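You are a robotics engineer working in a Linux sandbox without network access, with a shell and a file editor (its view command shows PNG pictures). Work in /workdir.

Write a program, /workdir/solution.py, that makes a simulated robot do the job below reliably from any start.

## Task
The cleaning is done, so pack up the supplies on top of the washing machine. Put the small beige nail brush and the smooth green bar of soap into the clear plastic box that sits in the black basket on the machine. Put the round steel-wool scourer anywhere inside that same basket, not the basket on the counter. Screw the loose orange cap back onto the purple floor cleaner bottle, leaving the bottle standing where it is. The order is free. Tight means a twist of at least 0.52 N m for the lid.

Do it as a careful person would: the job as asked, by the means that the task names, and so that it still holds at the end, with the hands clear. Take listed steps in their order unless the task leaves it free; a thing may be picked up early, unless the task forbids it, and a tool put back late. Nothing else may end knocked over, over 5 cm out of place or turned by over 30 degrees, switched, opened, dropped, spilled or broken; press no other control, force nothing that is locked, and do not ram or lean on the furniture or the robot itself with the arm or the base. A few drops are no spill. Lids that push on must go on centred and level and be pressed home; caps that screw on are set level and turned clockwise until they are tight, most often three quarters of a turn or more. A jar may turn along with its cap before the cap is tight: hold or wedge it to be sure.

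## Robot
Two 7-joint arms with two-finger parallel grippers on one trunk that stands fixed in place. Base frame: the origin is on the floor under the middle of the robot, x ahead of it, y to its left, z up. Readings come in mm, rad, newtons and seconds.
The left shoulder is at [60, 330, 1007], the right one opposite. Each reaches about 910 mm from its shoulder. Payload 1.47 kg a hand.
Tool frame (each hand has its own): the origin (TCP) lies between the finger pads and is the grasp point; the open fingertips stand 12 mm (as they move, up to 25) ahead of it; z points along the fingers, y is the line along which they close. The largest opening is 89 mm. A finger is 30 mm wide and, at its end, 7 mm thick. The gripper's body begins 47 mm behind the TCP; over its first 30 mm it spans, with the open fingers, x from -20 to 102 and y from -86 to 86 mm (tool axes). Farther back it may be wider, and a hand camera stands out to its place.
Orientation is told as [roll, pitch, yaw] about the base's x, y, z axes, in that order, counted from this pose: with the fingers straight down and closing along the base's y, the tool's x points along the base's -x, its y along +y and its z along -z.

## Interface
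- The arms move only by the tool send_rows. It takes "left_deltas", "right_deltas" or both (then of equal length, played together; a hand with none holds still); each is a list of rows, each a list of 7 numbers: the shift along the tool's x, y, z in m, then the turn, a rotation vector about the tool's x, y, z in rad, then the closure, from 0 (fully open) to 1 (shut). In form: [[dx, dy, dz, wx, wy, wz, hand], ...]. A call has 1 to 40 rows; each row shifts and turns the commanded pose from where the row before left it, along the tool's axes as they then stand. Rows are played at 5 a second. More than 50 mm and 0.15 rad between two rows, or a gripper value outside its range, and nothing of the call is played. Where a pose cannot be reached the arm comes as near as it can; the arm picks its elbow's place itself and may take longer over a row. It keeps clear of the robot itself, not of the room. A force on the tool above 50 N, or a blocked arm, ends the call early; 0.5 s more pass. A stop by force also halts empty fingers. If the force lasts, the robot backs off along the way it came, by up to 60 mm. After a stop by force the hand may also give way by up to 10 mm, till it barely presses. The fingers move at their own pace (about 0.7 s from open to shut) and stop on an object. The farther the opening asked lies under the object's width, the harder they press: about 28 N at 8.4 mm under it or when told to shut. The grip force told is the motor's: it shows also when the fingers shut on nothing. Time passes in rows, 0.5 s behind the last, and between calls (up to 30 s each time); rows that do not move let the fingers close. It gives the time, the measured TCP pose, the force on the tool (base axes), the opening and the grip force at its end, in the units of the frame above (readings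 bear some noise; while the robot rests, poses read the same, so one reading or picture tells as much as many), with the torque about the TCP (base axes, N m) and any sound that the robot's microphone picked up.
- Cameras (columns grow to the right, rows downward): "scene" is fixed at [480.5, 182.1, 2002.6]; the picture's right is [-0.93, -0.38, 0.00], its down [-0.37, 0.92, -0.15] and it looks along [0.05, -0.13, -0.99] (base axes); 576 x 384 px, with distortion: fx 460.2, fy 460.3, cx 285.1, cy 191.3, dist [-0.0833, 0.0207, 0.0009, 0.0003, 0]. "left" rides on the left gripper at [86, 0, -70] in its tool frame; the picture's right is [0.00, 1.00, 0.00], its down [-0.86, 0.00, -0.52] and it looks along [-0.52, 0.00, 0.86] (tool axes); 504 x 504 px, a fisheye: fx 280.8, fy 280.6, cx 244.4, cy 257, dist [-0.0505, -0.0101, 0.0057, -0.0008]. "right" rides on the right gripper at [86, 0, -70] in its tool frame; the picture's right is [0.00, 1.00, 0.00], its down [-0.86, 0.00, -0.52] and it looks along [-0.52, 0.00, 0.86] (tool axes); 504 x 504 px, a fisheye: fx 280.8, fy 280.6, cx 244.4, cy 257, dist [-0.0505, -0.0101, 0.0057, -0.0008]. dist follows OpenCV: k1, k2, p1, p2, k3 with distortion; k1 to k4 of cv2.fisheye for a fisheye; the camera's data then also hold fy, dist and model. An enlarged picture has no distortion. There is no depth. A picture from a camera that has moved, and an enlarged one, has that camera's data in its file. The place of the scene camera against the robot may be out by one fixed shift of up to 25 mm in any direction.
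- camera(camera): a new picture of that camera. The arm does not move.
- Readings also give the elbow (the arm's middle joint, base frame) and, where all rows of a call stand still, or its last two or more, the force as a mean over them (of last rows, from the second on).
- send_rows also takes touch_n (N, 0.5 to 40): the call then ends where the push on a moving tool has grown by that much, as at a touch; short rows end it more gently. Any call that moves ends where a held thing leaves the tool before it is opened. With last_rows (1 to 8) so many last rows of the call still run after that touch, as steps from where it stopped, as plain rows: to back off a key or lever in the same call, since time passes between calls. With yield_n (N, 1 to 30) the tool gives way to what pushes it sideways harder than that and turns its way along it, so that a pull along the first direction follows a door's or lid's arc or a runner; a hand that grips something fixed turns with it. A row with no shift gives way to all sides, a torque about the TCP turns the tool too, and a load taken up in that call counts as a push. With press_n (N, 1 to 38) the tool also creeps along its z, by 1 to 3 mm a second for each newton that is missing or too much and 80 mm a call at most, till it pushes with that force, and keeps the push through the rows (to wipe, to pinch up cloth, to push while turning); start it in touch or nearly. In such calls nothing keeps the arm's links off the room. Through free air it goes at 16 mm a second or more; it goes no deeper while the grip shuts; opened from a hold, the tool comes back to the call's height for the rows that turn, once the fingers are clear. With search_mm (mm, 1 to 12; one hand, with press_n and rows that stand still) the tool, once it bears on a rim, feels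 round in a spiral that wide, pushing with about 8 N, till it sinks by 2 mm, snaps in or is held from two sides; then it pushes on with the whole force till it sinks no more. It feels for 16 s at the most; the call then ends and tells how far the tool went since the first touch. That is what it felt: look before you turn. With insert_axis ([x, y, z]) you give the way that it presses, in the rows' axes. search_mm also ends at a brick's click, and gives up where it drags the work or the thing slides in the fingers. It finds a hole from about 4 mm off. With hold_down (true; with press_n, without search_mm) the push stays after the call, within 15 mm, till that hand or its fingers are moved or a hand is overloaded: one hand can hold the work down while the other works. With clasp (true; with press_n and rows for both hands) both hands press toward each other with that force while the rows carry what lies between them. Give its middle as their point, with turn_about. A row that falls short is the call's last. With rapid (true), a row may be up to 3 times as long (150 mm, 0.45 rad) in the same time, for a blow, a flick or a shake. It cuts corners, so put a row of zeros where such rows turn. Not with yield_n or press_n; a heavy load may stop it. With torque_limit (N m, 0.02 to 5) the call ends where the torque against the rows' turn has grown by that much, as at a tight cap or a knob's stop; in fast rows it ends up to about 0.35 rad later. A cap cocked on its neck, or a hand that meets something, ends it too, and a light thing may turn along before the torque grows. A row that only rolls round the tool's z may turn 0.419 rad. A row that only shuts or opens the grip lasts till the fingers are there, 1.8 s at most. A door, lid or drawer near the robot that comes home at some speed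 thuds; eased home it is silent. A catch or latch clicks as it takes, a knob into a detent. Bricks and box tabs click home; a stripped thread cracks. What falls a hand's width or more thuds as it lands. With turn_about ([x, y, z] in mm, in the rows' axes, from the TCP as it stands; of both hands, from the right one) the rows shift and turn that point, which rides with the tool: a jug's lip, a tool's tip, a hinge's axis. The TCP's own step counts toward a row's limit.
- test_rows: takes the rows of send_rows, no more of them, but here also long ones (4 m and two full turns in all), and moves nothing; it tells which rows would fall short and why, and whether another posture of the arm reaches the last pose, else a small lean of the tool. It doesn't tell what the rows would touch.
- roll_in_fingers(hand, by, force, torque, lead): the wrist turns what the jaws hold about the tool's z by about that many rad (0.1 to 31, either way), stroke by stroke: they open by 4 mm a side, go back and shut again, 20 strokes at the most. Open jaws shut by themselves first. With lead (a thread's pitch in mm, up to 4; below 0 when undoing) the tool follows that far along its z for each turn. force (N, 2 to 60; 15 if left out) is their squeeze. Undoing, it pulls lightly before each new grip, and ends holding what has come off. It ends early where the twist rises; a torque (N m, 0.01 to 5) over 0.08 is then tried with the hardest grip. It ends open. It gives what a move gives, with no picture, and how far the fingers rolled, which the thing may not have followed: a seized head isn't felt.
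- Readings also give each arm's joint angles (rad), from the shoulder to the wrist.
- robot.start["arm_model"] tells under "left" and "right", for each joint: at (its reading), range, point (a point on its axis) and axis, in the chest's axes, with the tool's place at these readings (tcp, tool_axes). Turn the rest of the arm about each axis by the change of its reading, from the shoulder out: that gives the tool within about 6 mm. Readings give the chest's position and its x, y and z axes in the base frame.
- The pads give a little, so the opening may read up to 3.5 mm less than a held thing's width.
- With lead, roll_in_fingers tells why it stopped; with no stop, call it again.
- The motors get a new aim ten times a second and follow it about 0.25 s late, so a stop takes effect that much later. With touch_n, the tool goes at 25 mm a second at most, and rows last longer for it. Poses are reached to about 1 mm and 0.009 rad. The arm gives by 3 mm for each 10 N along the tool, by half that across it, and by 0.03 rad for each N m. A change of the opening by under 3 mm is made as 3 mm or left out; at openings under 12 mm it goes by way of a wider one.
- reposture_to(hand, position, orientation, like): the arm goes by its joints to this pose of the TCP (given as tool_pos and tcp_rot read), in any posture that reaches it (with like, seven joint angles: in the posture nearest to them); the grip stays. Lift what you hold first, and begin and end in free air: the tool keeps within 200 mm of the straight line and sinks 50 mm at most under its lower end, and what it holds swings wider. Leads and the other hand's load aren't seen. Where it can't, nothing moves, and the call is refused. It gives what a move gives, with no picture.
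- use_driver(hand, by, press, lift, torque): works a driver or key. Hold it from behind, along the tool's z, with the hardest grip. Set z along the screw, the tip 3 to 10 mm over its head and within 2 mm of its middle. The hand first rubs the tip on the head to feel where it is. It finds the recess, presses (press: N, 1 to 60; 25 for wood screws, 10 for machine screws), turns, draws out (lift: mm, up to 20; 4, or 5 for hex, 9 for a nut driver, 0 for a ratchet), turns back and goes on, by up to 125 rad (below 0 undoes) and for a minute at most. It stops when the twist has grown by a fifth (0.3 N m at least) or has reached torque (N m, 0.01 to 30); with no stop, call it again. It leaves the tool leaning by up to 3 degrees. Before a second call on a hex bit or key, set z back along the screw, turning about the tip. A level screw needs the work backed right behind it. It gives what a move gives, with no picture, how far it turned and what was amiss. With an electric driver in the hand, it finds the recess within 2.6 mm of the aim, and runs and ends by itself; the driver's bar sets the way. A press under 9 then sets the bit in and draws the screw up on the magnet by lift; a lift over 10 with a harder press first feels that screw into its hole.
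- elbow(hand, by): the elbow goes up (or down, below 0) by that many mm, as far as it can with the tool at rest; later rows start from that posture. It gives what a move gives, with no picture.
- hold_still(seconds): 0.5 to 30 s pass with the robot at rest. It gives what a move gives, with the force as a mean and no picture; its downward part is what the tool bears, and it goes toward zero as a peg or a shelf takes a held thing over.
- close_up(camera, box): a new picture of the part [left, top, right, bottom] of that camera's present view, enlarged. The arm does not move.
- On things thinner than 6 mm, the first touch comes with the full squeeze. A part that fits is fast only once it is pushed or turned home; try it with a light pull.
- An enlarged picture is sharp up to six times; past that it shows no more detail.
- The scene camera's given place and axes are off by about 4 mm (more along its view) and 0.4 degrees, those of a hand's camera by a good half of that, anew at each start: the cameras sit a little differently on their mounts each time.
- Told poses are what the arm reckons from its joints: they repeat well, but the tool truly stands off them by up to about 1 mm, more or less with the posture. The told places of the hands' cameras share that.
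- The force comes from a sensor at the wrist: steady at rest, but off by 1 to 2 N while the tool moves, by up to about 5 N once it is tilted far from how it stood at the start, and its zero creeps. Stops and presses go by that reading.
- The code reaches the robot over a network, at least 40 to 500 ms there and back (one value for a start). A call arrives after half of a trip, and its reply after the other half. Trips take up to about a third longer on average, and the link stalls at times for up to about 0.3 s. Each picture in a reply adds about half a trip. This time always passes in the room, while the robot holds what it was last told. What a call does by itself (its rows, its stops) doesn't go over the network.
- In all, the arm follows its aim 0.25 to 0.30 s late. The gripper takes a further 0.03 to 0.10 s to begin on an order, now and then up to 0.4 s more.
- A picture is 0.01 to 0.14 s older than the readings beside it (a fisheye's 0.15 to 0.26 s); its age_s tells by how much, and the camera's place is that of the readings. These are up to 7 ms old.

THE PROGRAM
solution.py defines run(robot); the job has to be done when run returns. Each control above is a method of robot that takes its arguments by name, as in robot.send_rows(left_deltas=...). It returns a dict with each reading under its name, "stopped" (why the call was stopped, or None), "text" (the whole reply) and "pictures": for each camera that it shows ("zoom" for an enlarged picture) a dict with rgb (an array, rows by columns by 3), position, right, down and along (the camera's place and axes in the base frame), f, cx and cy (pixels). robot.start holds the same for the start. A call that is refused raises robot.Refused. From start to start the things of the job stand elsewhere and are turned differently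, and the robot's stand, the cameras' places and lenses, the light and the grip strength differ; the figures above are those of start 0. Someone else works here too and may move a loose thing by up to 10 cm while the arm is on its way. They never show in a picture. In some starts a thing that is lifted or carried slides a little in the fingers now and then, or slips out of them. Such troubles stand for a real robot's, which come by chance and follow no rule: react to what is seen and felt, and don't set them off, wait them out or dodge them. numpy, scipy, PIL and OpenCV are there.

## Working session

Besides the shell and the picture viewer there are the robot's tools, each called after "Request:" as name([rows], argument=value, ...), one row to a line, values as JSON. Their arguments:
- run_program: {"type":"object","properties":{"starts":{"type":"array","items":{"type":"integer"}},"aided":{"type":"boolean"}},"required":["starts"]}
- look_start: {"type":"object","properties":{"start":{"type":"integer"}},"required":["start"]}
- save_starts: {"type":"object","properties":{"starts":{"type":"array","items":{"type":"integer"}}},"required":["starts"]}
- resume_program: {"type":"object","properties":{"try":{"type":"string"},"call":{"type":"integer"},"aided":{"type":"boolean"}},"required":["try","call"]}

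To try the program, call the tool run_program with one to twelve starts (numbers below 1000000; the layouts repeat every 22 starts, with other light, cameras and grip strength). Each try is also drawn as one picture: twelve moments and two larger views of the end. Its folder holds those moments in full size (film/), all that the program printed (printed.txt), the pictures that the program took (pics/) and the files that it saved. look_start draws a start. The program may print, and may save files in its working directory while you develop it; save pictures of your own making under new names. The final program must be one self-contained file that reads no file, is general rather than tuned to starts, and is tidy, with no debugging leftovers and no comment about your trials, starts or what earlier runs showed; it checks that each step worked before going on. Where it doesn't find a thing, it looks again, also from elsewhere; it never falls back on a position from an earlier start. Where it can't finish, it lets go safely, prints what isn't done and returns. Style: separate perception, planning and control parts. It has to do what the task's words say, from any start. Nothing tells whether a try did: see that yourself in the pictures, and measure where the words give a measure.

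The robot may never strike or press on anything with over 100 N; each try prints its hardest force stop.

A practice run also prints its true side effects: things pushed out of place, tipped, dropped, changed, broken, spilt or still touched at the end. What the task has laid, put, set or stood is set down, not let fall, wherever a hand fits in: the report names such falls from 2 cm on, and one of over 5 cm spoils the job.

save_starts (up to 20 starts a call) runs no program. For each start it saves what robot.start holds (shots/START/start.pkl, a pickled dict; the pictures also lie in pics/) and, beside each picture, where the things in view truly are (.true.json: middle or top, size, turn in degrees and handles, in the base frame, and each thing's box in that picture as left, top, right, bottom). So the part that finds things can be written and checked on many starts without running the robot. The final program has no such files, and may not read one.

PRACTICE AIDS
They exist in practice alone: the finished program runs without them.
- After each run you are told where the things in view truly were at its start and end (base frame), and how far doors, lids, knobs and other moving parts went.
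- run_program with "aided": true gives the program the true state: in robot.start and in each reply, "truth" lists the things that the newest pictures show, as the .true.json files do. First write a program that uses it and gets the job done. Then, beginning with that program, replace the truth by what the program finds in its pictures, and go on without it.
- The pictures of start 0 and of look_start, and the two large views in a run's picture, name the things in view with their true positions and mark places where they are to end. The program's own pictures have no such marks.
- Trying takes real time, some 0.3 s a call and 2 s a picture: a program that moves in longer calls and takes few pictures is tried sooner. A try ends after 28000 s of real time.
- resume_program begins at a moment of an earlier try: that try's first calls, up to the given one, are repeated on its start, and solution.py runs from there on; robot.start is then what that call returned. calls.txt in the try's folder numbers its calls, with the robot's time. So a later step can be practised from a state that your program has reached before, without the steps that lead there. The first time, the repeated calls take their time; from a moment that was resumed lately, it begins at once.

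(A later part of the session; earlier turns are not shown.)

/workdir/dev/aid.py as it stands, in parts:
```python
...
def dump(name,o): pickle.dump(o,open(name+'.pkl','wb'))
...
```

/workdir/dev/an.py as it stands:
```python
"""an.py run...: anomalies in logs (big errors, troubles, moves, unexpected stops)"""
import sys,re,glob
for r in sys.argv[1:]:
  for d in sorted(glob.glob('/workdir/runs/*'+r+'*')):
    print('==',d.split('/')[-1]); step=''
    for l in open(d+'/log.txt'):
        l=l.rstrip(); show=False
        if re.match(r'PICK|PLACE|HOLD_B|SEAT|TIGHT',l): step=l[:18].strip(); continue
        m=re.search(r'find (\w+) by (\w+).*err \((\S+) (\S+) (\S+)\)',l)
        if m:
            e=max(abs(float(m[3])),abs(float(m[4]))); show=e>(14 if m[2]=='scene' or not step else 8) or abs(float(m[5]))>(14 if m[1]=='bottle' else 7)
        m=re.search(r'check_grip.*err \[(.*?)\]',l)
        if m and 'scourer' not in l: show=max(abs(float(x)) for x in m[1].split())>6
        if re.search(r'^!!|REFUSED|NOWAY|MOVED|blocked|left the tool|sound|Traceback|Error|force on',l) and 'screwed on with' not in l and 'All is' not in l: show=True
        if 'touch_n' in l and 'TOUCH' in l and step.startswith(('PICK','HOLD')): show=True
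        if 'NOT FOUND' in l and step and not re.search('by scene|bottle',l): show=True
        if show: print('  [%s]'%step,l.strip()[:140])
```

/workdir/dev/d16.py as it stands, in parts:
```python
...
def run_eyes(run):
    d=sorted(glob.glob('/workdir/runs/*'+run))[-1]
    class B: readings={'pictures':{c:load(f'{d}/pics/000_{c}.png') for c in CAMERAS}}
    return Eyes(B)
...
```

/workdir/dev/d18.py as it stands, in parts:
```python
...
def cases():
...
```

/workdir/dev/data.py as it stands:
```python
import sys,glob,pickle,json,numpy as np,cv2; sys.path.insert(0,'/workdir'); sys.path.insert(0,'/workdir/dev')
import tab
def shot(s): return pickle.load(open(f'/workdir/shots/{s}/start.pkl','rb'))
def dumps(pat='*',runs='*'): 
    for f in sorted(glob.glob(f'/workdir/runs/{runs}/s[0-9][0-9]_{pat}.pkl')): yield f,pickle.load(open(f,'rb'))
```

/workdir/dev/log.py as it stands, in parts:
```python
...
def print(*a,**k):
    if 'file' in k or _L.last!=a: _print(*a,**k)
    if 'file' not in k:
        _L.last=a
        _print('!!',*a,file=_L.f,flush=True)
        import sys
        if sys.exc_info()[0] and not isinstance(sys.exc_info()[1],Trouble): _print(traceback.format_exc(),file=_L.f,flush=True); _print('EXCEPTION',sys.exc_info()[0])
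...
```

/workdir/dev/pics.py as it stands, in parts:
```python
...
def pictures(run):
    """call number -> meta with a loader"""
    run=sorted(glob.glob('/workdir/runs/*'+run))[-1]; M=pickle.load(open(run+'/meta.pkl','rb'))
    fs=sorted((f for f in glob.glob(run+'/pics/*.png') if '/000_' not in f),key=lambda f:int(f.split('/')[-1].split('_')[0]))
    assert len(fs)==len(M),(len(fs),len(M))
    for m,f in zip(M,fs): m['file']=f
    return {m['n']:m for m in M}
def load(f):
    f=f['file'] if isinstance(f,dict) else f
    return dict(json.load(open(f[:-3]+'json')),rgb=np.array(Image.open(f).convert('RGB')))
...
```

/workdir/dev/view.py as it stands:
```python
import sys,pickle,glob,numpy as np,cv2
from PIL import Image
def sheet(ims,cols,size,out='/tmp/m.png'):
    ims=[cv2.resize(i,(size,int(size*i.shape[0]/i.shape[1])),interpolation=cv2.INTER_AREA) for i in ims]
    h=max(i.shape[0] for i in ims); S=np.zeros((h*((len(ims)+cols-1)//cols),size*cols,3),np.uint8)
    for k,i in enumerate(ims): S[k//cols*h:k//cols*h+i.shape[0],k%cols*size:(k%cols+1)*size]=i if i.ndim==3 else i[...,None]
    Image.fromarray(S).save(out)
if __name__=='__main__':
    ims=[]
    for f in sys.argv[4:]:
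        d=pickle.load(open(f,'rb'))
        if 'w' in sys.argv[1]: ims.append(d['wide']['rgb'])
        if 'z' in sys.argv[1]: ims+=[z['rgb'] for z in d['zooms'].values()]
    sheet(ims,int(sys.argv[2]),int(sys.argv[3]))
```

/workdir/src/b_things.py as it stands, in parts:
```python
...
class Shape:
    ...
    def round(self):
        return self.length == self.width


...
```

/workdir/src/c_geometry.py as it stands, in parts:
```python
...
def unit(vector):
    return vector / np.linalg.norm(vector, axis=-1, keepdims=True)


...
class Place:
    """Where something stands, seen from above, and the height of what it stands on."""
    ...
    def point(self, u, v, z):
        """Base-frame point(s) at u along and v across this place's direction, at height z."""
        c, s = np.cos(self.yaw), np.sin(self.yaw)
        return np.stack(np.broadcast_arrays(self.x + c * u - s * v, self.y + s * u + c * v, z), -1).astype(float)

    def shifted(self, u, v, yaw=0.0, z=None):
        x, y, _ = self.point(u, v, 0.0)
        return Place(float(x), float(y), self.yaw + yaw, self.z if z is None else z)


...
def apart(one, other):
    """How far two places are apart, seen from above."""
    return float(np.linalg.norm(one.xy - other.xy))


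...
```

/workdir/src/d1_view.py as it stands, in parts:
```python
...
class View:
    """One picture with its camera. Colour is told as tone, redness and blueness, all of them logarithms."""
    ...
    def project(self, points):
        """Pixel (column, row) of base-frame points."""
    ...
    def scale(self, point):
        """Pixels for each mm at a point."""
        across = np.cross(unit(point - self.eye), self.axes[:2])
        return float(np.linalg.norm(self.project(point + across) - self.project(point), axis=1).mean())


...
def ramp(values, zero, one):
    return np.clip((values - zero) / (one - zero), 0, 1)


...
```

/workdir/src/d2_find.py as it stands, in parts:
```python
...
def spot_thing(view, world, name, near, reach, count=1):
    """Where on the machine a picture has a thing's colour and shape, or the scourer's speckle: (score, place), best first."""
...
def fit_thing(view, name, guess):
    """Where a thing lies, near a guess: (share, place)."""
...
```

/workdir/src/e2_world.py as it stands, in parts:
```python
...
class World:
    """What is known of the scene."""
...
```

```bash
cd /workdir && python3 dev/an.py 022 | cut -c1-190
```

```text
== 022_start128
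  [PLACE left] check_grip brush change [0. 0. 0.] 0.0 shift 0.1 err [ 2.6 -0.1 -6.3] tilt 12
  [PLACE left] check_grip brush change [0. 0. 0.] 0.0 shift -0.2 err [ 3.1 -1.  -6.6] tilt 16
  [PLACE left] REFUSED reposture_to it found no way there; nothing moved left [0.2, 0.61, 0.01, 1.0, -0.13, 1.08, 0.0]
  [PLACE left] ** MOVED brush [770. 157. 875.] [769. 151. 875.] -178.0 176.0 0
== 022_start130
  [PICK left cap 10] find bottle by left #16 (440 209 104) err (-3 3 17) tilt 0 z 974
  [PICK left cap 10] find bottle by left #20 (440 209 104) err (-3 3 17) tilt 0 z 974
  [HOLD_BOTTLE left] find bottle by left #28 (440 209 104) err (-3 3 17) tilt 0 z 974
== 022_start131
  [PLACE right] #122 t175 repost r  [ 613.3 -515.6 1101.8] w 23.6 0.0 F [0.4, 4.7, -1.8] -0.16 stopped (right hand): the held thing left the tool
  [PLACE right] !! Trouble: stopped (right hand): the held thing left the tool; the commanded pose is now the measured one
  [PLACE right] find brush by right #126 NOT FOUND
  [PLACE right] find brush by left #127 NOT FOUND
  [PLACE right] find brush by right #132 NOT FOUND
  [PLACE right] find brush by left #133 NOT FOUND
  [PLACE right] find brush by right #139 (651 -619 58) err (-13 -6 -2) tilt 180 z 867
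  [PICK right brush 1] #151 t202 send_r r  [ 654.4 -620.4  961.2] w 23.6 0.0 F [-0.6, 0.4, 0.1] -0.01 stopped in row 8 (right hand): the held thing left the tool
  [PICK right brush 1] !! Trouble: stopped in row 8 (right hand): the held thing left the tool; the commanded pose is now the measured one
  [PICK right brush 1] find brush by left #160 NOT FOUND
  [PLACE right] check_grip brush change [-2.5  0.  11.8] 0.9 shift 0.4 err [3.8 0.1 9.5] tilt 172
  [PLACE right] check_grip brush change [0. 0. 0.] 0.0 shift 0.5 err [ 3.8 -0.5  9.2] tilt 178
== 022_start132
== 022_start133
  [HOLD_BOTTLE left] find bottle by right #34 (408 188 -3) err (14 -2 -3) tilt 2 z 975
  [PLACE left] check_grip soap change [-1.3  0.   4.9] -3.4 shift -2.2 err [-2.4 -1.3  6.2] tilt 8
  [PLACE left] check_grip soap change [0. 0. 0.] 0.0 shift -2.5 err [-2.  -1.4  6.8] tilt 6
== 022_start134
  [PLACE left] find scourer by left #166 (753 126 -144) err (7 -10 0) tilt 34 z 901
== 022_start135
  [PICK left brush -2] ** MOVED brush [ 690. -210.  867.] [ 680. -211.  867.] 90.0 90.0 0
== 022_start136
  [PICK left brush -3] ** MOVED brush [ 690. -210.  867.] [ 683. -211.  867.] 90.0 89.0 0
== 022_start137
  [PICK left cap 20] find bottle by left #19 (502 160 98) err (-3 2 16) tilt 0 z 974
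  [SEAT_CAP left] #49 t70 send_r l {'press_n': 8, 'search_mm': 5} [ 505.7  151.  1113.7] w 39.7 27.6 F [0.0, -1.4, -4.2] 0.02 stopped in row 5 (right hand): t
== 022_start138
== 022_start139
  [PICK left cap 10] find cap by left #20 NOT FOUND
  [PICK left cap 10] !! Trouble: the cap is no longer there
  [PICK left cap 10] find cap by right #31 NOT FOUND
  [PICK left cap 10] find cap by left #40 NOT FOUND
  [PICK left cap 10] !! Trouble: the cap is no longer there
  [PICK left cap 10] find cap by right #51 NOT FOUND
  [PICK left cap 10] find cap by left #63 NOT FOUND
  [PICK left cap 10] !! Trouble: the cap is no longer there
  [PICK left cap 10] find cap by left #79 NOT FOUND
  [PICK left cap 10] !! Trouble: the cap is no longer there
  [PLACE left] check_grip soap change [-1.8  0.   4.5] -9.0 shift -0.9 err [-6.3 -0.2  7.1] tilt 13
  [PLACE left] check_grip soap change [0. 0. 0.] 0.0 shift -0.8 err [-6.  -0.6  6.9] tilt 8
  [PICK left brush -3] ** MOVED brush [ 690. -210.  867.] [ 682. -210.  867.] 90.0 89.0 0
  [PICK left brush -3] #120 t126 send_r l  [ 675.1 -199.8  946.6] w 24.1 0.0 F [-0.7, -0.2, -0.1] 0.02 stopped in row 6 (left hand): the held thing left the tool
  [PICK left brush -3] !! Trouble: stopped in row 6 (left hand): the held thing left the tool; the commanded pose is now the measured one
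  [PLACE left] find cap by left #178 NOT FOUND
  [PLACE left] find cap by right #180 NOT FOUND
  [PLACE left] find cap by left #184 NOT FOUND
  [PLACE left] find cap by right #186 NOT FOUND
  [PICK left cap 10] find cap by left #202 NOT FOUND
  [PICK left cap 10] !! Trouble: the cap is no longer there
  [PICK left cap 10] find cap by right #213 NOT FOUND
  [PICK left cap 10] find cap by left #225 NOT FOUND
  [PICK left cap 10] !! Trouble: the cap is no longer there
  [PICK left cap 10] find cap by right #236 NOT FOUND
  [PICK left cap 10] find cap by left #247 NOT FOUND
  [PICK left cap 10] !! Trouble: the cap is no longer there
  [PICK left cap 10] find cap by right #258 NOT FOUND
  [PICK left cap 10] find cap by left #269 NOT FOUND
  [PICK left cap 10] !! Trouble: the cap is no longer there
  [PICK left cap 10] !! Not done: the cap is not screwed tight on the bottle
== 022_start140
```

```bash
cd /workdir && awk '/PICK soap/{exit} {print}' runs/022_start139/log.txt | cut -c1-170 | head -90
```

```text
    find box by scene #1 (666 102 139) err (-1 -4 -0) tilt None z 858 
    find bottle by left #3 (408 220 117) err (2 1 9) tilt 0 z 974 
    fit_thing 0.67 (443 -206) 
    find soap by left #4 (443 -206 92) err (4 5 -0) tilt 5 z 868 
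    fit_thing 0.34 (686 -208) 
    fit_thing 0.40 (404 296) 
    find brush by left #6 NOT FOUND 
    fit_thing 0.79 (402 64) 
    find cap by left #7 (402 64 0) 
    fit_scourer 0.31 (402 -24) 
    find scourer by left #8 (402 -24 0) err (2 7 0) tilt 0 z 867 
    fit_thing 0.57 (688 -213) 
    find brush by right #10 (688 -213 89) err (-2 -3 -1) tilt 0 z 867 
    fit_thing 0.82 (688 -211) 
    find brush by scene #12 (688 -213 89) err (-2 -3 -1) tilt 0 z 867 
SEEK []
    find box by scene #13 (666 102 139) err (-1 -4 -0) tilt None z 858 
    find bottle by scene #14 (408 220 117) err (2 1 9) tilt 0 z 974 
REST right
  #15 t12 repost r  [ 194.9 -564.  1289.8] w 88.8 0.0 F [0.0, -0.3, 0.1] 0.0 
PICK left cap 10
  #16 t14 send_r l  [ 272.8  168.8 1302.9] w 66.7 0.0 F [-0.1, 0.1, -0.1] 0.01 
  #17 t17 repost l  [401.9  60.6 986.3] w 66.7 0.0 F [-0.3, -0.1, 0.1] 0.0 
    fit_thing 0.49 (398 64) 
    fit_thing 0.44 (398 64) 
    find cap by left #20 NOT FOUND 
    find bottle by left #21 (408 220 117) err (2 1 9) tilt 0 z 974 
!! Trouble: the cap is no longer there
RECOVER
  #22 t20 hold_s r  [ 195.  -563.7 1289.8] w 88.8 0.0 F [-0.1, -0.1, 0.2] 0.0 
  #23 t21 send_r l  [401.6  60.7 986.8] w 66.7 0.1 F [-0.2, -0.2, 0.0] 0.0 
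  #24 t22 send_r l  [401.6  60.7 986.8] w 66.7 0.0 F [-0.2, 0.0, 0.1] 0.0 
    find box by scene #25 (666 102 139) err (-1 -4 -0) tilt None z 858 
    find bottle by scene #26 (408 220 117) err (2 1 9) tilt 0 z 974 
SEEK ['cap']
    fit_thing 0.55 (398 64) 
    find cap by left #28 (398 64 0) err (-2 4 0) tilt 0 z 862 
    fit_thing 0.43 (402 57) 
    fit_thing 0.41 (402 57) 
    find cap by right #31 NOT FOUND 
    find cap by scene #32 NOT FOUND 
REST right
PICK left cap 10
  #33 t29 repost l  [397.7  61.1 986.6] w 66.7 0.0 F [0.3, -0.1, -0.1] 0.01 
    fit_thing 0.57 (398 64) 
    find cap by left #35 (398 64 0) err (-2 4 0) tilt 0 z 862 
    find bottle by left #36 (408 220 117) err (2 1 9) tilt 0 z 974 
  #37 t32 send_r l  [398.1  61.5 932.8] w 66.7 0.2 F [0.1, 0.5, -0.2] 0.0 
    fit_thing 0.43 (398 64) 
    fit_thing 0.44 (398 64) 
    find cap by left #40 NOT FOUND 
    find bottle by left #41 (408 220 117) err (2 1 9) tilt 0 z 974 
!! Trouble: the cap is no longer there
RECOVER
  #42 t35 hold_s r  [ 195.1 -563.7 1289.9] w 88.8 0.1 F [-0.2, -0.2, 0.0] 0.0 
  #43 t36 send_r l  [398.1  61.  932.9] w 66.7 0.0 F [-0.1, 0.0, -0.1] 0.0 
  #44 t38 send_r l  [397.5  61.4 986.5] w 66.7 0.1 F [-0.1, 0.1, -0.2] 0.0 
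    find box by scene #45 (666 102 139) err (-1 -4 -0) tilt None z 858 
    find bottle by scene #46 (408 220 117) err (2 1 9) tilt 0 z 974 
SEEK ['cap']
    fit_thing 0.58 (398 64) 
    find cap by left #48 (398 64 0) err (-2 4 0) tilt 0 z 862 
    fit_thing 0.41 (402 57) 
    fit_thing 0.41 (402 57) 
    find cap by right #51 NOT FOUND 
    fit_thing 0.40 (400 52) 
    fit_thing 0.40 (400 52) 
    find cap by scene #54 NOT FOUND 
REST right
PICK left cap 10
  #55 t45 repost l  [397.5  61.4 986.6] w 66.7 0.0 F [-0.1, 0.0, -0.2] 0.0 
    fit_thing 0.43 (398 64) 
    fit_thing 0.56 (398 64) 
    find cap by left #58 (398 64 0) err (-2 4 0) tilt 0 z 862 
    find bottle by left #59 (408 220 117) err (2 1 9) tilt 0 z 974 
  #60 t48 send_r l  [398.2  60.6 931.8] w 66.7 0.2 F [0.0, -0.1, 0.0] 0.0 
    fit_thing 0.45 (398 64) 
    fit_thing 0.36 (398 64) 
    find cap by left #63 NOT FOUND 
    find bottle by left #64 (408 220 117) err (2 1 9) tilt 0 z 974 
!! Trouble: the cap is no longer there
RECOVER
  #65 t51 hold_s r  [ 195.  -563.7 1289.9] w 88.8 0.0 F [-0.1, -0.1, -0.1] 0.0 
  #66 t53 send_r l  [398.3  60.5 932.3] w 66.7 0.1 F [0.0, 0.0, 0.0] 0.0 
  #67 t54 send_r l  [397.8  61.8 987.5] w 66.7 0.0 F [0.0, 0.0, -0.1] -0.01 
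    find box by scene #68 (666 102 139) err (-1 -4 -0) tilt None z 858 
    find bottle by scene #69 (408 220 117) err (2 1 9) tilt 0 z 974 
SEEK ['cap']
    fit_thing 0.68 (398 65) 
    find cap by left #71 (398 65 0) err (-2 5 0) tilt 0 z 862 
```

```bash
cd /workdir && cat dev/pics.py; python3 dev/pics.py 022_start139 4 330 7 18 19 30 38 39 53 71
```

```text
"""pics.py run cols size n1 n2 ... : sheet of the pictures taken at these calls"""
import sys,glob,json,pickle,numpy as np,cv2; sys.path.insert(0,'/workdir/dev')
from PIL import Image
from view import sheet
def pictures(run):
    """call number -> meta with a loader"""
    run=sorted(glob.glob('/workdir/runs/*'+run))[-1]; M=pickle.load(open(run+'/meta.pkl','rb'))
    fs=sorted((f for f in glob.glob(run+'/pics/*.png') if '/000_' not in f),key=lambda f:int(f.split('/')[-1].split('_')[0]))
    assert len(fs)==len(M),(len(fs),len(M))
    for m,f in zip(M,fs): m['file']=f
    return {m['n']:m for m in M}
def load(f):
    f=f['file'] if isinstance(f,dict) else f
    return dict(json.load(open(f[:-3]+'json')),rgb=np.array(Image.open(f).convert('RGB')))
if __name__=='__main__':
    P=pictures(sys.argv[1]); ims=[]
    for n in sys.argv[4:]:
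        I=np.uint8(255*(load(P[int(n)])['rgb']/255.)**.7); cv2.putText(I,n,(5,25),0,.8,(0,255,255),2); ims.append(I)
    sheet(ims,int(sys.argv[2]),int(sys.argv[3]))
```

View /tmp/m.png

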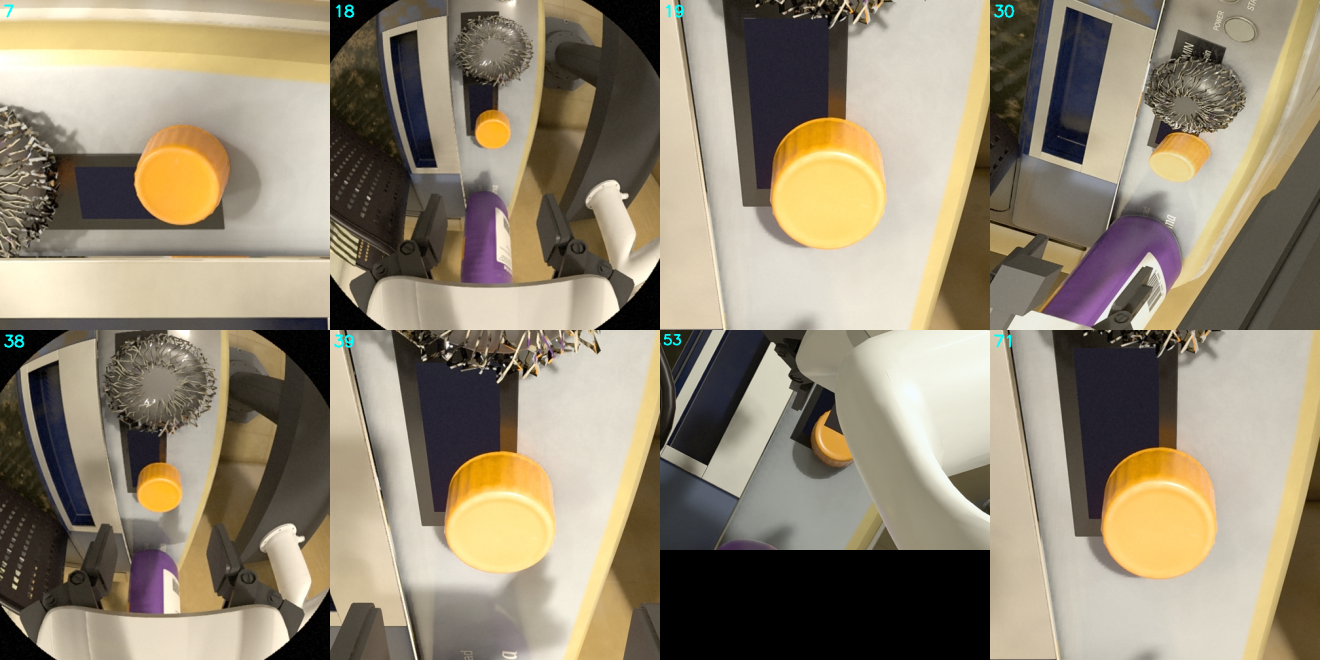

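```bash
cd /workdir && export OMP_NUM_THREADS=1 && cat dev/d20.py | head -40; python3 - <<'E'
import sys; sys.path.insert(0,'dev')
from pics import *
P=pictures('022_start139')
for n,pts in ((19,[(.51,.6),(.51,.4),(.37,.55),(.75,.6),(.88,.6),(.05,.6)]),(39,[(.51,.6),(.51,.4),(.75,.6),(.87,.6)]),(30,[(.57,.5),(.57,.43)]),(7,[(.55,.55),(.5,.15)])):
    I=load(P[n])['rgb'].astype(float); h,w=I.shape[:2]
    print(n,[(I[int(y*h)-2:int(y*h)+3,int(x*w)-2:int(x*w)+3].mean((0,1)).round().astype(int).tolist()) for x,y in pts])
E
```

```text
from d18 import *
def fit_level(view, points, sz, reaches,image=None):
    fits = [fit_contour([(view, view.colour if image is None else image)], lambda p: points + p, (u, v, 0), (8, 8, sz), reaches) for u, v in ((0, 0), (5, 0), (-5, 0), (0, 5), (0, -5))]
    shift, share = max(fits, key=lambda fit: fit[1])
    return share, shift
C=cases(); out=[]
for c in C:
    d='/workdir/runs/'+c['run']; log=open(d+'/log.txt').read(); tail=log[log.index('SEAT_CAP'):]
    if 'TIGHTEN' not in tail or c['run'][-3:]=='112': continue
    tail=tail[:tail.index('TIGHTEN')]; n=int([l for l in tail.split('\n') if 'touch_n' in l or 'press_n' in l][-1].split()[0][1:]); srch='search' in tail
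    mv=[m for m in pickle.load(open(d+'/moves.pkl','rb')) if m['n']==n][0]; h='left' if 'left_deltas' in mv['k'] else 'right'; st=mv['st']
    g=Grip.planned('cap',-c['pitch']); p,R=c['pose']; foot,A=g.thing_pose(p,R); b=Place(*c['bottle'])
    seat=g.thing_pose(np.array(st[h+'_tool_pos']),Rotation.from_euler('xyz',st[h+'_tcp_rot']).as_matrix()@FINGERS_DOWN)[0]
    vc,vm=View(c['cap'],tint=c['tint']),View(c['mouth'],tint=c['tint'])
    s,dc=fit_level(vc,foot+skin('cap')@A.T,.5,(5,3,2,1.3))
    m0=b.point(0,0,1084.5); s2,d2=fit_level(vm,m0+outline(16.5,16.5,16.5,1.5)[0]@np.eye(2,3),.5,(5,3,2,1.3))
    E=[A.T@(x-seat) for x in (m0+d2-dc,m0+d2,m0)]
    print(c['run'][:3],c['run'][-3:],'S' if srch else ' ','%.0f z%.0f'%(np.degrees(c['pitch']),seat[2]),*['(%4.1f %4.1f)'%tuple(e[:2]) for e in E],'dcap %.1f %.1f'%tuple((A.T@dc)[:2]),'F',np.round(A.T@st[h+'_wrist_force'])[:2]); out.append(np.ravel([e[:2] for e in E]))
print(np.mean(out,0).round(1),np.std(out,0).round(1))
19 [[255, 212, 92], [222, 126, 3], [255, 212, 103], [210, 201, 185], [248, 209, 116], [202, 183, 149]]
39 [[254, 224, 120], [216, 124, 1], [227, 216, 196], [254, 219, 125]]
30 [[229, 200, 116], [214, 140, 62]]
7 [[254, 160, 31], [211, 176, 92]]
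```

```bash
cd /workdir && sed -n '/SEAT_CAP/,/TIGHTEN/p' runs/022_start137/log.txt | cut -c1-330; grep -n "^4[7-9]\|^50" runs/022_start137/calls.txt | cut -c1-250; python3 - <<'E'
import pickle
for m in pickle.load(open('/workdir/runs/022_start137/moves.pkl','rb')):
    if m['n'] in (47,48,49): print(m['n'],m['st']['text'][:900],'\n')
E
```

```text
SEAT_CAP left
    fit_level 0.66  
    fit_level 0.88  
    aim_cap [504.5 154.9] 0 
  #46 t60 send_r l  [ 504.7  148.3 1139.1] w 39.7 28.0 F [0.4, 0.2, -0.5] 0.01 
  #47 t62 send_r l {'touch_n': 3} [ 504.8  148.1 1131. ] w 39.7 28.2 F [0.0, 0.2, 0.0] 0.01 stopped in row 5 (left hand): TOUCH
  #48 t64 send_r l {'press_n': 8} [ 504.8  148.  1131. ] w 39.7 27.6 F [0.4, -0.2, 7.6] 0.02 
  #49 t70 send_r l {'press_n': 8, 'search_mm': 5} [ 505.7  151.  1113.7] w 39.7 27.6 F [0.0, -1.4, -4.2] 0.02 stopped in row 5 (right hand): the force on the tool passed its limit at 50 N (the readings are from after the stop) the left tool went since the first touch: [1.1, 3.2, -17.0]
  #50 t72 send_r l  [ 506.  151. 1114.] w 57.5 0.1 F [0.1, 0.1, 0.1] 0.0 
  #51 t74 send_r l  [ 506.   157.2 1112.5] w 57.5 0.1 F [0.2, -0.5, -0.2] 0.01 
TIGHTEN_CAP left
47:47 61.9 s send_rows
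48:48 63.5 s send_rows
49:49 70.2 s send_rows
50:50 72.1 s send_rows
47 time_s: 61.9
left_tool_pos: [504.8, 148.1, 1131.0]
left_tcp_rot: [0.0, -0.349, 1.573]
left_wrist_force: [0.0, 0.2, 0.0]
left_ft_torque: [-0.03, 0.0, 0.01]
left_gripper_width: 39.7
left_finger_force: 28.2
left_joint angles: [0.482, 0.18, 0.079, 1.354, -0.316, 1.787, -1.049]
left_elbow: [149.9, 278.1, 1286.0]
right_tool_pos: [501.9, 145.6, 985.0]
right_tcp_rot: [-2.838, 1.569, 1.667]
right_wrist_force: [-0.9, -0.2, 0.4]
right_ft_torque: [-0.2, 0.03, -0.06]
right_gripper_width: 59.9
right_finger_force: 27.7
right_joint angles: [0.538, 0.353, 0.066, 2.093, 2.239, 1.079, -2.63]
right_elbow: [188.1, -250.0, 1263.9]
left joints allow a turn about the tool's z of: [1.92, -4.189]
chest position: [0.1, 0.2, 1007.0]
chest axes: [[1.0, 0.0, 0.0], [0.0, 1.0, 0.0], [0.0, 0.0, 1.0]]
stopped in row 5 (left hand): the force on the tool changed by as much as was asked; the commanded pose now lies on the r 

48 time_s: 63.5
left_tool_pos: [504.8, 148.0, 1131.0]
left_tcp_rot: [-0.003, -0.351, 1.574]
left_wrist_force: [0.4, -0.2, 7.6]
left_mean force: [0.05, 0.24, 6.88]
left_ft_torque: [0.15, 0.12, 0.02]
left_gripper_width: 39.7
left_finger_force: 27.6
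left_joint angles: [0.482, 0.18, 0.08, 1.358, -0.318, 1.785, -1.047]
left_elbow: [149.9, 278.1, 1286.0]
right_tool_pos: [501.9, 145.6, 985.0]
right_tcp_rot: [-2.983, 1.571, 1.522]
right_wrist_force: [0.0, -0.4, 0.0]
right_mean force: [-0.52, -0.32, 0.21]
right_ft_torque: [-0.19, 0.07, 0.0]
right_gripper_width: 59.9
right_finger_force: 27.3
right_joint angles: [0.538, 0.353, 0.066, 2.093, 2.238, 1.077, -2.63]
right_elbow: [186.9, -250.0, 1264.1]
left joints allow a turn about the tool's z of: [1.92, -4.014]
chest position: [-0.0, 0.2, 1007.0]
chest axes: [[1.0, 0.0, 0.0001], [0.0, 1.0, 0.0], [-0.0001, 0.0, 1.0]] 

49 time_s: 70.2
left_tool_pos: [505.7, 151.0, 1113.7]
left_tcp_rot: [-0.002, -0.316, 1.576]
left_wrist_force: [0.0, -1.4, -4.2]
left_mean force: [-0.18, -0.5, 6.33]
left_ft_torque: [-0.04, -0.15, 0.02]
left_gripper_width: 39.7
left_finger_force: 27.6
left_joint angles: [0.459, 0.147, 0.075, 1.443, -0.284, 1.71, -1.047]
left_elbow: [142.9, 284.9, 1288.9]
right_tool_pos: [502.9, 145.9, 984.8]
right_tcp_rot: [1.703, 1.571, -0.077]
right_wrist_force: [0.2, 0.9, 0.1]
right_mean force: [0.0, 0.21, 0.15]
right_ft_torque: [-0.08, 0.04, 0.02]
right_gripper_width: 60.5
right_finger_force: 28.2
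right_joint angles: [0.538, 0.354, 0.066, 2.091, 2.238, 1.075, -2.63]
right_elbow: [188.0, -250.0, 1263.9]
left joints allow a turn about the tool's z of: [1.92, -4.014]
the left tool went since the first touch: [1.1, 3.2, -17.0]
chest position: [0.2, 0.2, 1007.0]
chest axes: [[1.0, 0.0, -0.0001], [0.0, 1.0, 0. 
```

```bash
cd /workdir && cat dev/sh.py; cat dev/d18.py | head -40; ls dev; ls runs | wc -l; du -sh runs
```

```text
"""shares of accepted finds in logs, by thing and camera kind: true vs false"""
import re,glob,sys,collections,numpy as np
S=collections.defaultdict(list)
for pat in sys.argv[1:]:
  for f in sorted(glob.glob('/workdir/runs/'+pat+'*/log.txt')):
    last=None; step=''
    for l in open(f):
        if re.match('PICK|PLACE|SEEK|REST|HOLD',l): step=l.split()[0]
        m=re.match(r'\s+fit_(thing|scourer) (\S+)',l)
        if m: last=float(m[2])
        m=re.search(r'find (soap|brush|cap|scourer) by (\w+) #(\d+) \((\S+) (\S+) .*?err \((\S+) (\S+) (\S+)\).*z (\d+)',l)
        if m:
            e=np.hypot(float(m[6]),float(m[7])); kind='scene' if m[2]=='scene' else 'near' if step=='PICK' else 'box' if step=='SEEK' and int(m[9])>871 else 'far'
            S[m[1],kind,e<25].append(last)
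            if e>=25: print('FALSE',f.split('/')[-2],m[1],m[2],m[3],m[4],m[5],last)
for k in sorted(S):
    if k[2]: print(k[:2],len(S[k]),np.sort(S[k])[:5],np.median(S[k]))
"""cap-in-hand and mouth close-ups of runs -> cases"""
from d16 import *
import re
def cases():
    C=[]
    for d in sorted(glob.glob('/workdir/runs/0[12][0-9]_*')):
        if not os.path.exists(d+'/log.txt') or not os.path.exists(d+'/moves.pkl'): continue
        log=open(d+'/log.txt').read()
        if 'SEAT_CAP' not in log or 'fit_mouth' not in log: continue
        run=d.split('/')[-1]; f='/tmp/case_%s.pkl'%run
        if not os.path.exists(f):
            try: P=pictures(run)
            except AssertionError: continue
            head=log[:log.index('SEAT_CAP')]; n0=int(re.findall(r'#(\d+)',head)[-1]); h,pitch=re.findall(r'PICK (\w+) cap (\S+)',head)[-1]
            e=run_eyes(run); T={}
            for n,m in P.items():
                if n<=n0+3:
                    for t in m['truth'] or []: T[t['name']]=t
            if 'lid' not in T or n0+3 not in P: continue
            st=[m['st'] for m in pickle.load(open(d+'/moves.pkl','rb')) if m['n']<=n0 and h+'_tool_pos' in m['st']][-1]; pose=(np.array(st[h+'_tool_pos']),Rotation.from_euler('xyz',st[h+'_tcp_rot']).as_matrix()@FINGERS_DOWN)
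            b=re.findall(r'check_bottle \((\S+) (\S+) (\S+)\)',head)[-1]
            pickle.dump(dict(run=run,cap=load(P[n0+2]),mouth=load(P[n0+3]),tint=e.cameras[h].tint,pose=pose,pitch=np.radians(float(pitch)),T=T,bottle=[float(b[0]),float(b[1]),np.radians(float(b[2]))]),open(f,'wb'))
        C.append(pickle.load(open(f,'rb')))
    return C
if __name__=='__main__':
    for c in cases():
        g=Grip.planned('cap',-c['pitch']); p,R=c['pose']; s,seen=fit_held(View(c['cap'],tint=c['tint']),g,p,R)
        s2,m=fit_mouth(View(c['mouth'],tint=c['tint']),Place(*c['bottle']))
        tc=np.array(c['T']['lid']['centre']); tm=np.r_[c['T']['cleaner bottle']['centre'][:2],1084.5]
        A=R@g.axes; ec=A.T@(p+R@seen.middle-tc); em=A.T@(m-tm); e0=A.T@(p+R@g.middle-tc)
        print(c['run'][:3],c['run'][-3:],'%3.0f cap %.2f'%(np.degrees(c['pitch']),s),'plan',e0.round(0),'fit',ec.round(0),'%.0f'%np.degrees(rotation_between(g.axes,seen.axes)[1]),'mouth %.2f'%s2,em.round(0),'rel',(ec-em)[:2].round(1))
aid.py
an.py
base.py
c1.py
c2.py
c3.py
cam.py
d1.py
d10.py
d11.py
d12.py
d13.py
d14.py
d15.py
d16.py
d17.py
d18.py
d19.py
d2.py
d20.py
d3.py
d4.py
d5.py
d6.py
d7.py
d8.py
d9.py
data.py
ed.py
ev.sh
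fake.py
kin.py
lib.py
log.py
mont.py
p1.py
p2.py
p3.py
pics.py
sc_data.py
sh.py
st.py
t1.py
t2.py
t3.py
t4.py
t5.py
t6.py
t7.py
t8.py
t9.py
view.py
63
2.0G	runs
```

```bash
cd /workdir && cat dev/d16.py dev/lib.py dev/view.py; python3 dev/sh.py 019 020 021 022
```

```text
from lib import *
from pics import pictures,load
def run_eyes(run):
    d=sorted(glob.glob('/workdir/runs/*'+run))[-1]
    class B: readings={'pictures':{c:load(f'{d}/pics/000_{c}.png') for c in CAMERAS}}
    return Eyes(B)
if __name__=='__main__':
  out=[]
  for run in sys.argv[1:]:
    e=run_eyes(run); P=pictures(run); last=None; T={}
    for n,m in P.items():
        for t in m['truth'] or []: T[t['name']]=t
        if m['c']!='camera' or 'clear box' not in T: continue
        c=e.cameras[m['k']['camera']]; v=View(load(m),c.shift,c.tint); tb=true_of(T.values(),'box')
        if c.name!='scene' and n%2 and np.hypot(*(v.eye[:2]-tb.xy))>200: continue
        s0,b0=fit_box(v,tb.shifted(3,-3,.02))
        row=[run,n,c.name,s0,apart(b0,tb),np.hypot(*(v.eye[:2]-tb.xy)),v.eye[2]]
        F=[fit_box(v,g) for g in spot_box(v,e.world.machine,330,np.radians(np.arange(0,180,4)),4)]
        ok=lambda b:apart(b,tb)<20 and abs(twist(b,tb))<.12
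        row+=[max([s for s,b in F if ok(b)],default=-1),max([s for s,b in F if not ok(b)],default=0),max([(s,apart(b,tb)) for s,b in F if not ok(b)],default=(0,0))[1],[ok(b) for s,b in F+[(0,tb)]].index(True)]
        out.append(row)
  pickle.dump(out,open('/tmp/box_%s.pkl'%sys.argv[1],'wb'))
import glob,os,sys
sys.path.insert(0,'/workdir/dev'); os.chdir('/workdir')
from data import shot,dumps,tab,pickle,json
from view import sheet
for _f in sorted(glob.glob('/workdir/src/*.py'))+['/workdir/dev/aid.py']:
    exec(compile(open(_f).read(),_f,'exec'))
import time
_T={}
def tints(s):
    if s not in _T:
        st=shot(s); m=true_world(list(tab.truth(s).values())).machine
        _T[s]={c:colour_cast(View(st['pictures'][c]),locate_machine(View(st['pictures'][c]),m,50,[0],4.)[1]) for c in ('scene','left','right')}
    return _T[s]
def run_tints(run):
    if run not in _T:
        d=next(dumps('scene',run))[1]; m=Place(**d['machine']); t={}
        for c in ('scene','left','right'):
            f=f'/workdir/runs/{run}/pics/000_{c}'
            if not os.path.exists(f+'.png'): f=None
            t[c]=f
        s=int(run.split('start')[1]); _T[run]=tints(s)
    return _T[run]
import sys,pickle,glob,numpy as np,cv2
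from PIL import Image
def sheet(ims,cols,size,out='/tmp/m.png'):
    ims=[cv2.resize(i,(size,int(size*i.shape[0]/i.shape[1])),interpolation=cv2.INTER_AREA) for i in ims]
    h=max(i.shape[0] for i in ims); S=np.zeros((h*((len(ims)+cols-1)//cols),size*cols,3),np.uint8)
    for k,i in enumerate(ims): S[k//cols*h:k//cols*h+i.shape[0],k%cols*size:(k%cols+1)*size]=i if i.ndim==3 else i[...,None]
    Image.fromarray(S).save(out)
if __name__=='__main__':
    ims=[]
    for f in sys.argv[4:]:
        d=pickle.load(open(f,'rb'))
        if 'w' in sys.argv[1]: ims.append(d['wide']['rgb'])
        if 'z' in sys.argv[1]: ims+=[z['rgb'] for z in d['zooms'].values()]
    sheet(ims,int(sys.argv[2]),int(sys.argv[3]))
FALSE 020_start115 brush right 8 488 33 0.52
FALSE 020_start119 scourer left 326 571 -51 0.21
FALSE 020_start119 scourer left 371 571 -50 0.2
FALSE 020_start119 scourer left 412 570 -52 0.19
FALSE 020_start119 scourer right 441 530 -101 0.18
('brush', 'box') 13 [0.58 0.87 0.89 0.9  0.92] 0.95
('brush', 'far') 75 [0.22 0.32 0.44 0.51 0.55] 0.78
('brush', 'near') 133 [0.51 0.54 0.56 0.6  0.61] 0.94
('brush', 'scene') 13 [0.61 0.71 0.82 0.87 0.9 ] 0.92
('cap', 'far') 39 [0.52 0.52 0.55 0.56 0.56] 0.83
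('cap', 'near') 89 [0.52 0.54 0.54 0.55 0.56] 0.89
('scourer', 'box') 12 [0.19 0.26 0.26 0.27 0.27] 0.28
('scourer', 'far') 64 [0.02 0.11 0.19 0.22 0.23] 0.29
('scourer', 'near') 82 [0.08 0.2  0.22 0.22 0.22] 0.27
('scourer', 'scene') 3 [0.22 0.23 0.32] 0.23
('soap', 'box') 12 [0.84 0.85 0.87 0.87 0.88] 0.885
('soap', 'far') 64 [0.67 0.67 0.69 0.69 0.69] 0.805
('soap', 'near') 84 [0.77 0.77 0.77 0.77 0.78] 0.82
```

```bash
cd /workdir && export OMP_NUM_THREADS=1 && cat > dev/cases.py <<'E'
"""cases(name): pictures of runs that show a thing lying on the machine, with truth -> list of dicts (cached)"""
from d16 import *
TN={'soap':'bar of soap','brush':'nail brush','scourer':'steel scourer','cap':'lid'}
def run_cases(run):
    f='/tmp/rc_%s.pkl'%run
    if not os.path.exists(f):
        e=run_eyes(run); P=pictures(run); out=[]
        for n,m in P.items():
            c=e.cameras[m['k']['camera']]
            out.append(dict(run=run,n=n,c=m['c'],cam=c.name,file=m['file'],tint=c.tint,shift=c.shift,truth={t['name']:t for t in m['truth'] or []},machine=vars(e.world.machine)))
        pickle.dump(out,open(f,'wb'))
    return pickle.load(open(f,'rb'))
def all_cases(pat='0[12][0-9]'):
    out=[]
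    for d in sorted(glob.glob('/workdir/runs/'+pat+'_*')):
        if os.path.exists(d+'/moves.pkl'):
            try: out+=run_cases(d.split('/')[-1])
            except AssertionError: pass
    return out
def view_of(c): return View(load(c['file']),c['shift'],c['tint'])
def lying(c,name):
    t=c['truth'].get(TN[name])
    if t and t['centre'][2]<871: return Place(t['centre'][0],t['centre'][1],np.radians(t['yaw']))
def aimed(c,p):
    j=json.load(open(c['file'][:-3]+'json')); d=unit(p.point(0,0,862)-j['position'])
    u=j['f']*np.array([d@j['right'],d@j['down']])/(d@j['along'])+(j['cx'],j['cy'])
    from PIL import Image
    return np.abs(u/Image.open(c['file']).size-.5).max()<.2
E
cat > dev/d21.py <<'E'
from cases import *
import collections
old=likeness
def new(view,name):
    if name!='cap': return old(view,name)
    red,blue=view.redness,view.blueness
    bright = ramp(view.tone - np.log(0.5 * np.exp(np.percentile(view.tone, 90)) + 60), -1.5, -0.9)
    return ramp(np.minimum(2.2*red+0.5*view.glare,-blue+0.15*view.glare),0.35,0.8)*bright
C=[c for c in all_cases() if c['c']=='close_up' and lying(c,'cap') and aimed(c,lying(c,'cap'))]
by=collections.defaultdict(list)
for c in C: by[c['run']].append(c)
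for run,cs in by.items():
    R=[]
    for c in cs[:7]:
        v=view_of(c); r=load(c['file'])['rgb'][...,0].astype('f'); v.glare=ramp(cv2.GaussianBlur(r,(0,0),.8),205,235); p=lying(c,'cap'); row=[]
        for likeness in (old,new):
            s,q=fit_thing(v,'cap',p.shifted(2,2)); row+=[s,apart(p,q)]
        R.append((c['cam'][0],*row))
    print(run[:3],run[-3:],' '.join('%s%.2f>%.2f(%.0f>%.0f)'%(k,a,c,b,d) for k,a,b,c,d in R if min(a,c)<.75))
E
cd dev && time python3 d21.py
```

```text
018 101 
018 102 
018 103 
018 104 
018 105 l0.72>0.72(2>2)
018 106 
019 101 
019 104 
019 106 
020 110 
020 111 l0.68>0.68(2>2) l0.74>0.74(1>1)
020 112 l0.72>0.72(1>1) s0.72>0.72(5>5) s0.22>0.22(2>2) r0.43>0.43(4>4) r0.44>0.44(5>5)
020 113 
020 114 l0.40>0.40(2>2) l0.41>0.41(3>3)
020 115 
020 116 l0.39>0.39(3>3) l0.45>0.45(3>3) s0.34>0.34(7>7) l0.68>0.68(3>3)
020 117 l0.64>0.64(1>1)
020 118 
020 119 
020 120 l0.56>0.56(2>2)
020 121 
021 112 l0.72>0.72(1>1) s0.72>0.72(5>5)
021 115 
021 116 l0.39>0.39(3>3) l0.45>0.45(3>3) s0.34>0.34(7>7) l0.66>0.66(3>3)
021 119 
021 120 l0.70>0.70(2>2)
021 122 
021 123 
021 124 
021 125 
021 126 
021 127 s0.44>0.44(3>3) l0.66>0.66(2>2) l0.61>0.61(2>2) l0.64>0.64(2>2)
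021 129 
022 128 
022 130 
022 131 l0.55>0.55(2>2) r0.73>0.73(1>1) r0.53>0.53(0>0) r0.60>0.60(0>0)
022 132 
022 133 
022 134 
022 135 l0.42>0.42(3>3)
022 136 l0.29>0.29(2>2) l0.39>0.39(4>4) s0.66>0.66(3>3)
022 137 
022 138 
022 139 l0.49>0.49(5>5) l0.45>0.45(5>5) l0.54>0.54(5>5) r0.43>0.43(3>3) r0.43>0.43(3>3) l0.56>0.56(5>5) l0.40>0.40(5>5)
022 140 
real	0m37.903s
user	0m34.324s
sys	0m0.884s
```

```bash
cd /workdir/dev && export OMP_NUM_THREADS=1 && sed -i 's/for likeness in (old,new):/for lib.likeness in (old,new):/; s/^import collections/import collections,lib/' d21.py && python3 d21.py | awk 'NF>2'
```

```text
018 105 l0.72>0.72(2>2)
020 111 l0.68>0.68(2>2) l0.74>0.74(1>1)
020 112 l0.72>0.72(1>1) s0.72>0.76(5>5) s0.22>0.22(2>2) r0.43>0.43(4>4) r0.44>0.43(5>5)
020 114 l0.40>0.42(2>2) l0.41>0.40(3>2)
020 116 l0.39>0.52(3>3) l0.45>0.75(3>3) s0.34>0.37(7>7) l0.68>0.74(3>3)
020 117 l0.64>0.82(1>2)
020 120 l0.56>0.88(2>2)
021 112 l0.72>0.72(1>1) s0.72>0.76(5>5)
021 116 l0.39>0.52(3>3) l0.45>0.75(3>3) s0.34>0.41(7>6) l0.66>0.74(3>3)
021 120 l0.70>0.85(2>2)
021 127 s0.44>0.49(3>3) l0.66>0.71(2>2) l0.61>0.62(2>2) l0.64>0.67(2>2)
022 131 l0.55>0.75(2>2) r0.73>0.86(1>1) r0.53>0.58(0>0) r0.60>0.65(0>1)
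022 135 l0.42>0.40(3>3)
022 136 l0.29>0.36(2>3) l0.39>0.39(4>4) s0.66>0.70(3>4)
022 139 l0.49>0.90(5>5) l0.45>0.91(5>5) l0.54>0.90(5>5) r0.43>0.43(3>3) r0.43>0.48(3>3) l0.56>0.89(5>5) l0.40>0.80(5>5)
```

```bash
cd /workdir/dev && export OMP_NUM_THREADS=1 && cat > d22.py <<'E'
from cases import *
import collections,lib
old=likeness
def new(view,name):
    red,blue=view.redness,view.blueness
    bright = ramp(view.tone - np.log(0.5 * np.exp(np.percentile(view.tone, 90)) + 60), -1.5, -0.9)
    return ramp(np.minimum(2.2*red+0.5*view.glare,-blue+0.15*view.glare),0.35,0.8)*bright
A=all_cases('02[0-9]'); by=collections.defaultdict(list); last={}
for c in A:
    T=last.setdefault(c['run'],{}); T.update(c['truth']); c['all']=dict(T)
    if c['c']=='camera': by[c['run']].append(c)
F=[[],[]]
for run,cs in by.items():
    for c in cs[:4]+cs[4::5]:
        if 'cleaner bottle' not in c['all']: continue
        v=view_of(c); r=load(c['file'])['rgb'][...,0].astype('f'); v.glare=ramp(cv2.GaussianBlur(r,(0,0),.8),205,235)
        b=c['all']['cleaner bottle']; w=World(Place(**c['machine'])); w.bottle=Place(*b['centre'][:2],np.radians(b['yaw'])); w.basket=Place(0,0)
        t=c['all'].get('lid')
        for k,lib.likeness in enumerate((old,new)):
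            for sc,g in spot_thing(v,w,'cap',w.machine,400,2):
                if sc>.35:
                    if t and np.linalg.norm(v.project(np.array(t['centre']))-v.project(g.point(0,0,862)))<30*v.scale(np.array(t['centre'])): continue
                    s,q=fit_thing(v,'cap',g); F[k].append((round(s,2),round(sc,2),run[-3:],c['n'],c['cam'],int(q.x),int(q.y)))
for f in F: print(len(f),sorted(f)[::-1][:8])
E
time python3 d22.py; cat > /tmp/x.py <<'E'
import sys; sys.path.insert(0,'/workdir/dev')
from cases import *
ims=[]
for run,cam in (('020_start112','right'),('020_start114','left'),('021_start116','left'),('022_start135','left'),('022_start136','left'),('022_start139','right')):
    n=0
    for c in run_cases(run):
        if c['c']=='close_up' and c['cam']==cam and lying(c,'cap') and aimed(c,lying(c,'cap')) and n<2:
            if fit_thing(view_of(c),'cap',lying(c,'cap'))[0]<.5: ims.append(load(c['file'])['rgb']); n+=1
sheet(ims,5,260)
E
python3 /tmp/x.py
```

```text
36 [(0.73, 0.95, '128', 15, 'scene', 501, 106), (0.73, 0.95, '115', 27, 'scene', 499, 60), (0.72, 0.95, '128', 17, 'scene', 501, 106), (0.71, 1.0, '132', 2, 'right', 400, 101), (0.71, 0.97, '132', 11, 'scene', 401, 104), (0.71, 0.97, '132', 1, 'scene', 401, 104), (0.71, 0.94, '128', 1, 'scene', 501, 106), (0.68, 0.95, '118', 15, 'scene', 501, 56)]
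39 [(0.73, 0.95, '128', 15, 'scene', 501, 106), (0.73, 0.95, '115', 27, 'scene', 499, 60), (0.72, 0.95, '128', 17, 'scene', 501, 106), (0.71, 1.0, '132', 2, 'right', 400, 101), (0.71, 0.97, '132', 11, 'scene', 401, 104), (0.71, 0.97, '132', 1, 'scene', 401, 104), (0.71, 0.94, '128', 1, 'scene', 501, 106), (0.68, 0.95, '118', 15, 'scene', 501, 56)]
real	0m41.298s
user	0m37.474s
sys	0m0.634s
```

View /tmp/m.png

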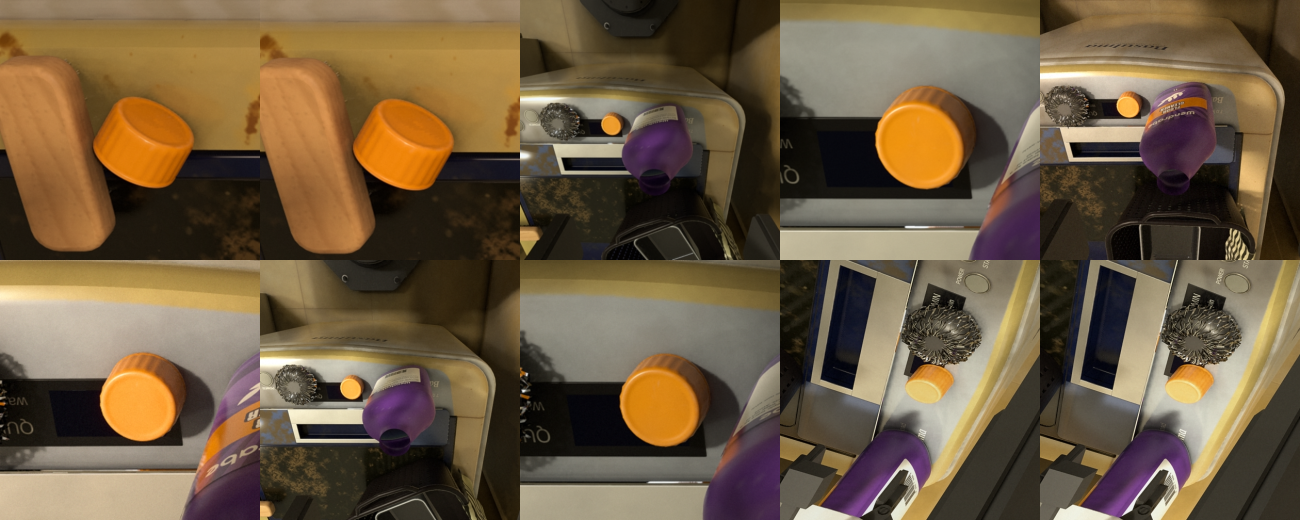

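```bash
cd /workdir/dev && export OMP_NUM_THREADS=1 && cat > /tmp/x.py <<'E'
import sys; sys.path.insert(0,'/workdir/dev')
from cases import *
ims=[]
for run,cam in (('020_start112','right'),('020_start114','left'),('021_start116','left'),('022_start136','left'),('022_start139','right')):
    for c in run_cases(run):
        if c['c']=='close_up' and c['cam']==cam and lying(c,'cap') and aimed(c,lying(c,'cap')):
            v=view_of(c); p=lying(c,'cap')
            if fit_thing(v,'cap',p)[0]<.5 and (v.scale(p.point(0,0,862))>2 or '139' in run):
                ims.append(np.uint8(255*likeness(v,'cap'))); px=v.project(p.point(0,0,874)).astype(int); r=load(c['file'])['rgb']
                print(run,c['n'],c['tint'].round(2),r[px[1],px[0]],v.redness[px[1],px[0]],v.blueness[px[1],px[0]],v.tone[px[1],px[0]]-np.log(0.5 * np.exp(np.percentile(v.tone, 90)) + 60),r.reshape(-1,3).max(0)); break
sheet(ims,5,260)
E
python3 /tmp/x.py
```

```text
020_start112 100 [ 0.21 -0.3 ] [226 125   8] 0.37098593 -2.1088588 -0.0026917458 [255 184 116]
020_start114 6 [ 0.05 -0.19] [240 150  24] 0.41398004 -1.5215083 0.024956703 [255 255 255]
021_start116 6 [ 0.11 -0.19] [251 167  61] 0.28828275 -0.7737369 0.06739378 [255 246 208]
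022_start136 6 [ 0.05 -0.17] [217 133  21] 0.42988944 -1.5258319 -0.055851936 [255 245 244]
022_start139 30 [ 0.09 -0.25] [227 200 118] 0.031136677 -0.2648911 0.20888281 [247 245 247]
```

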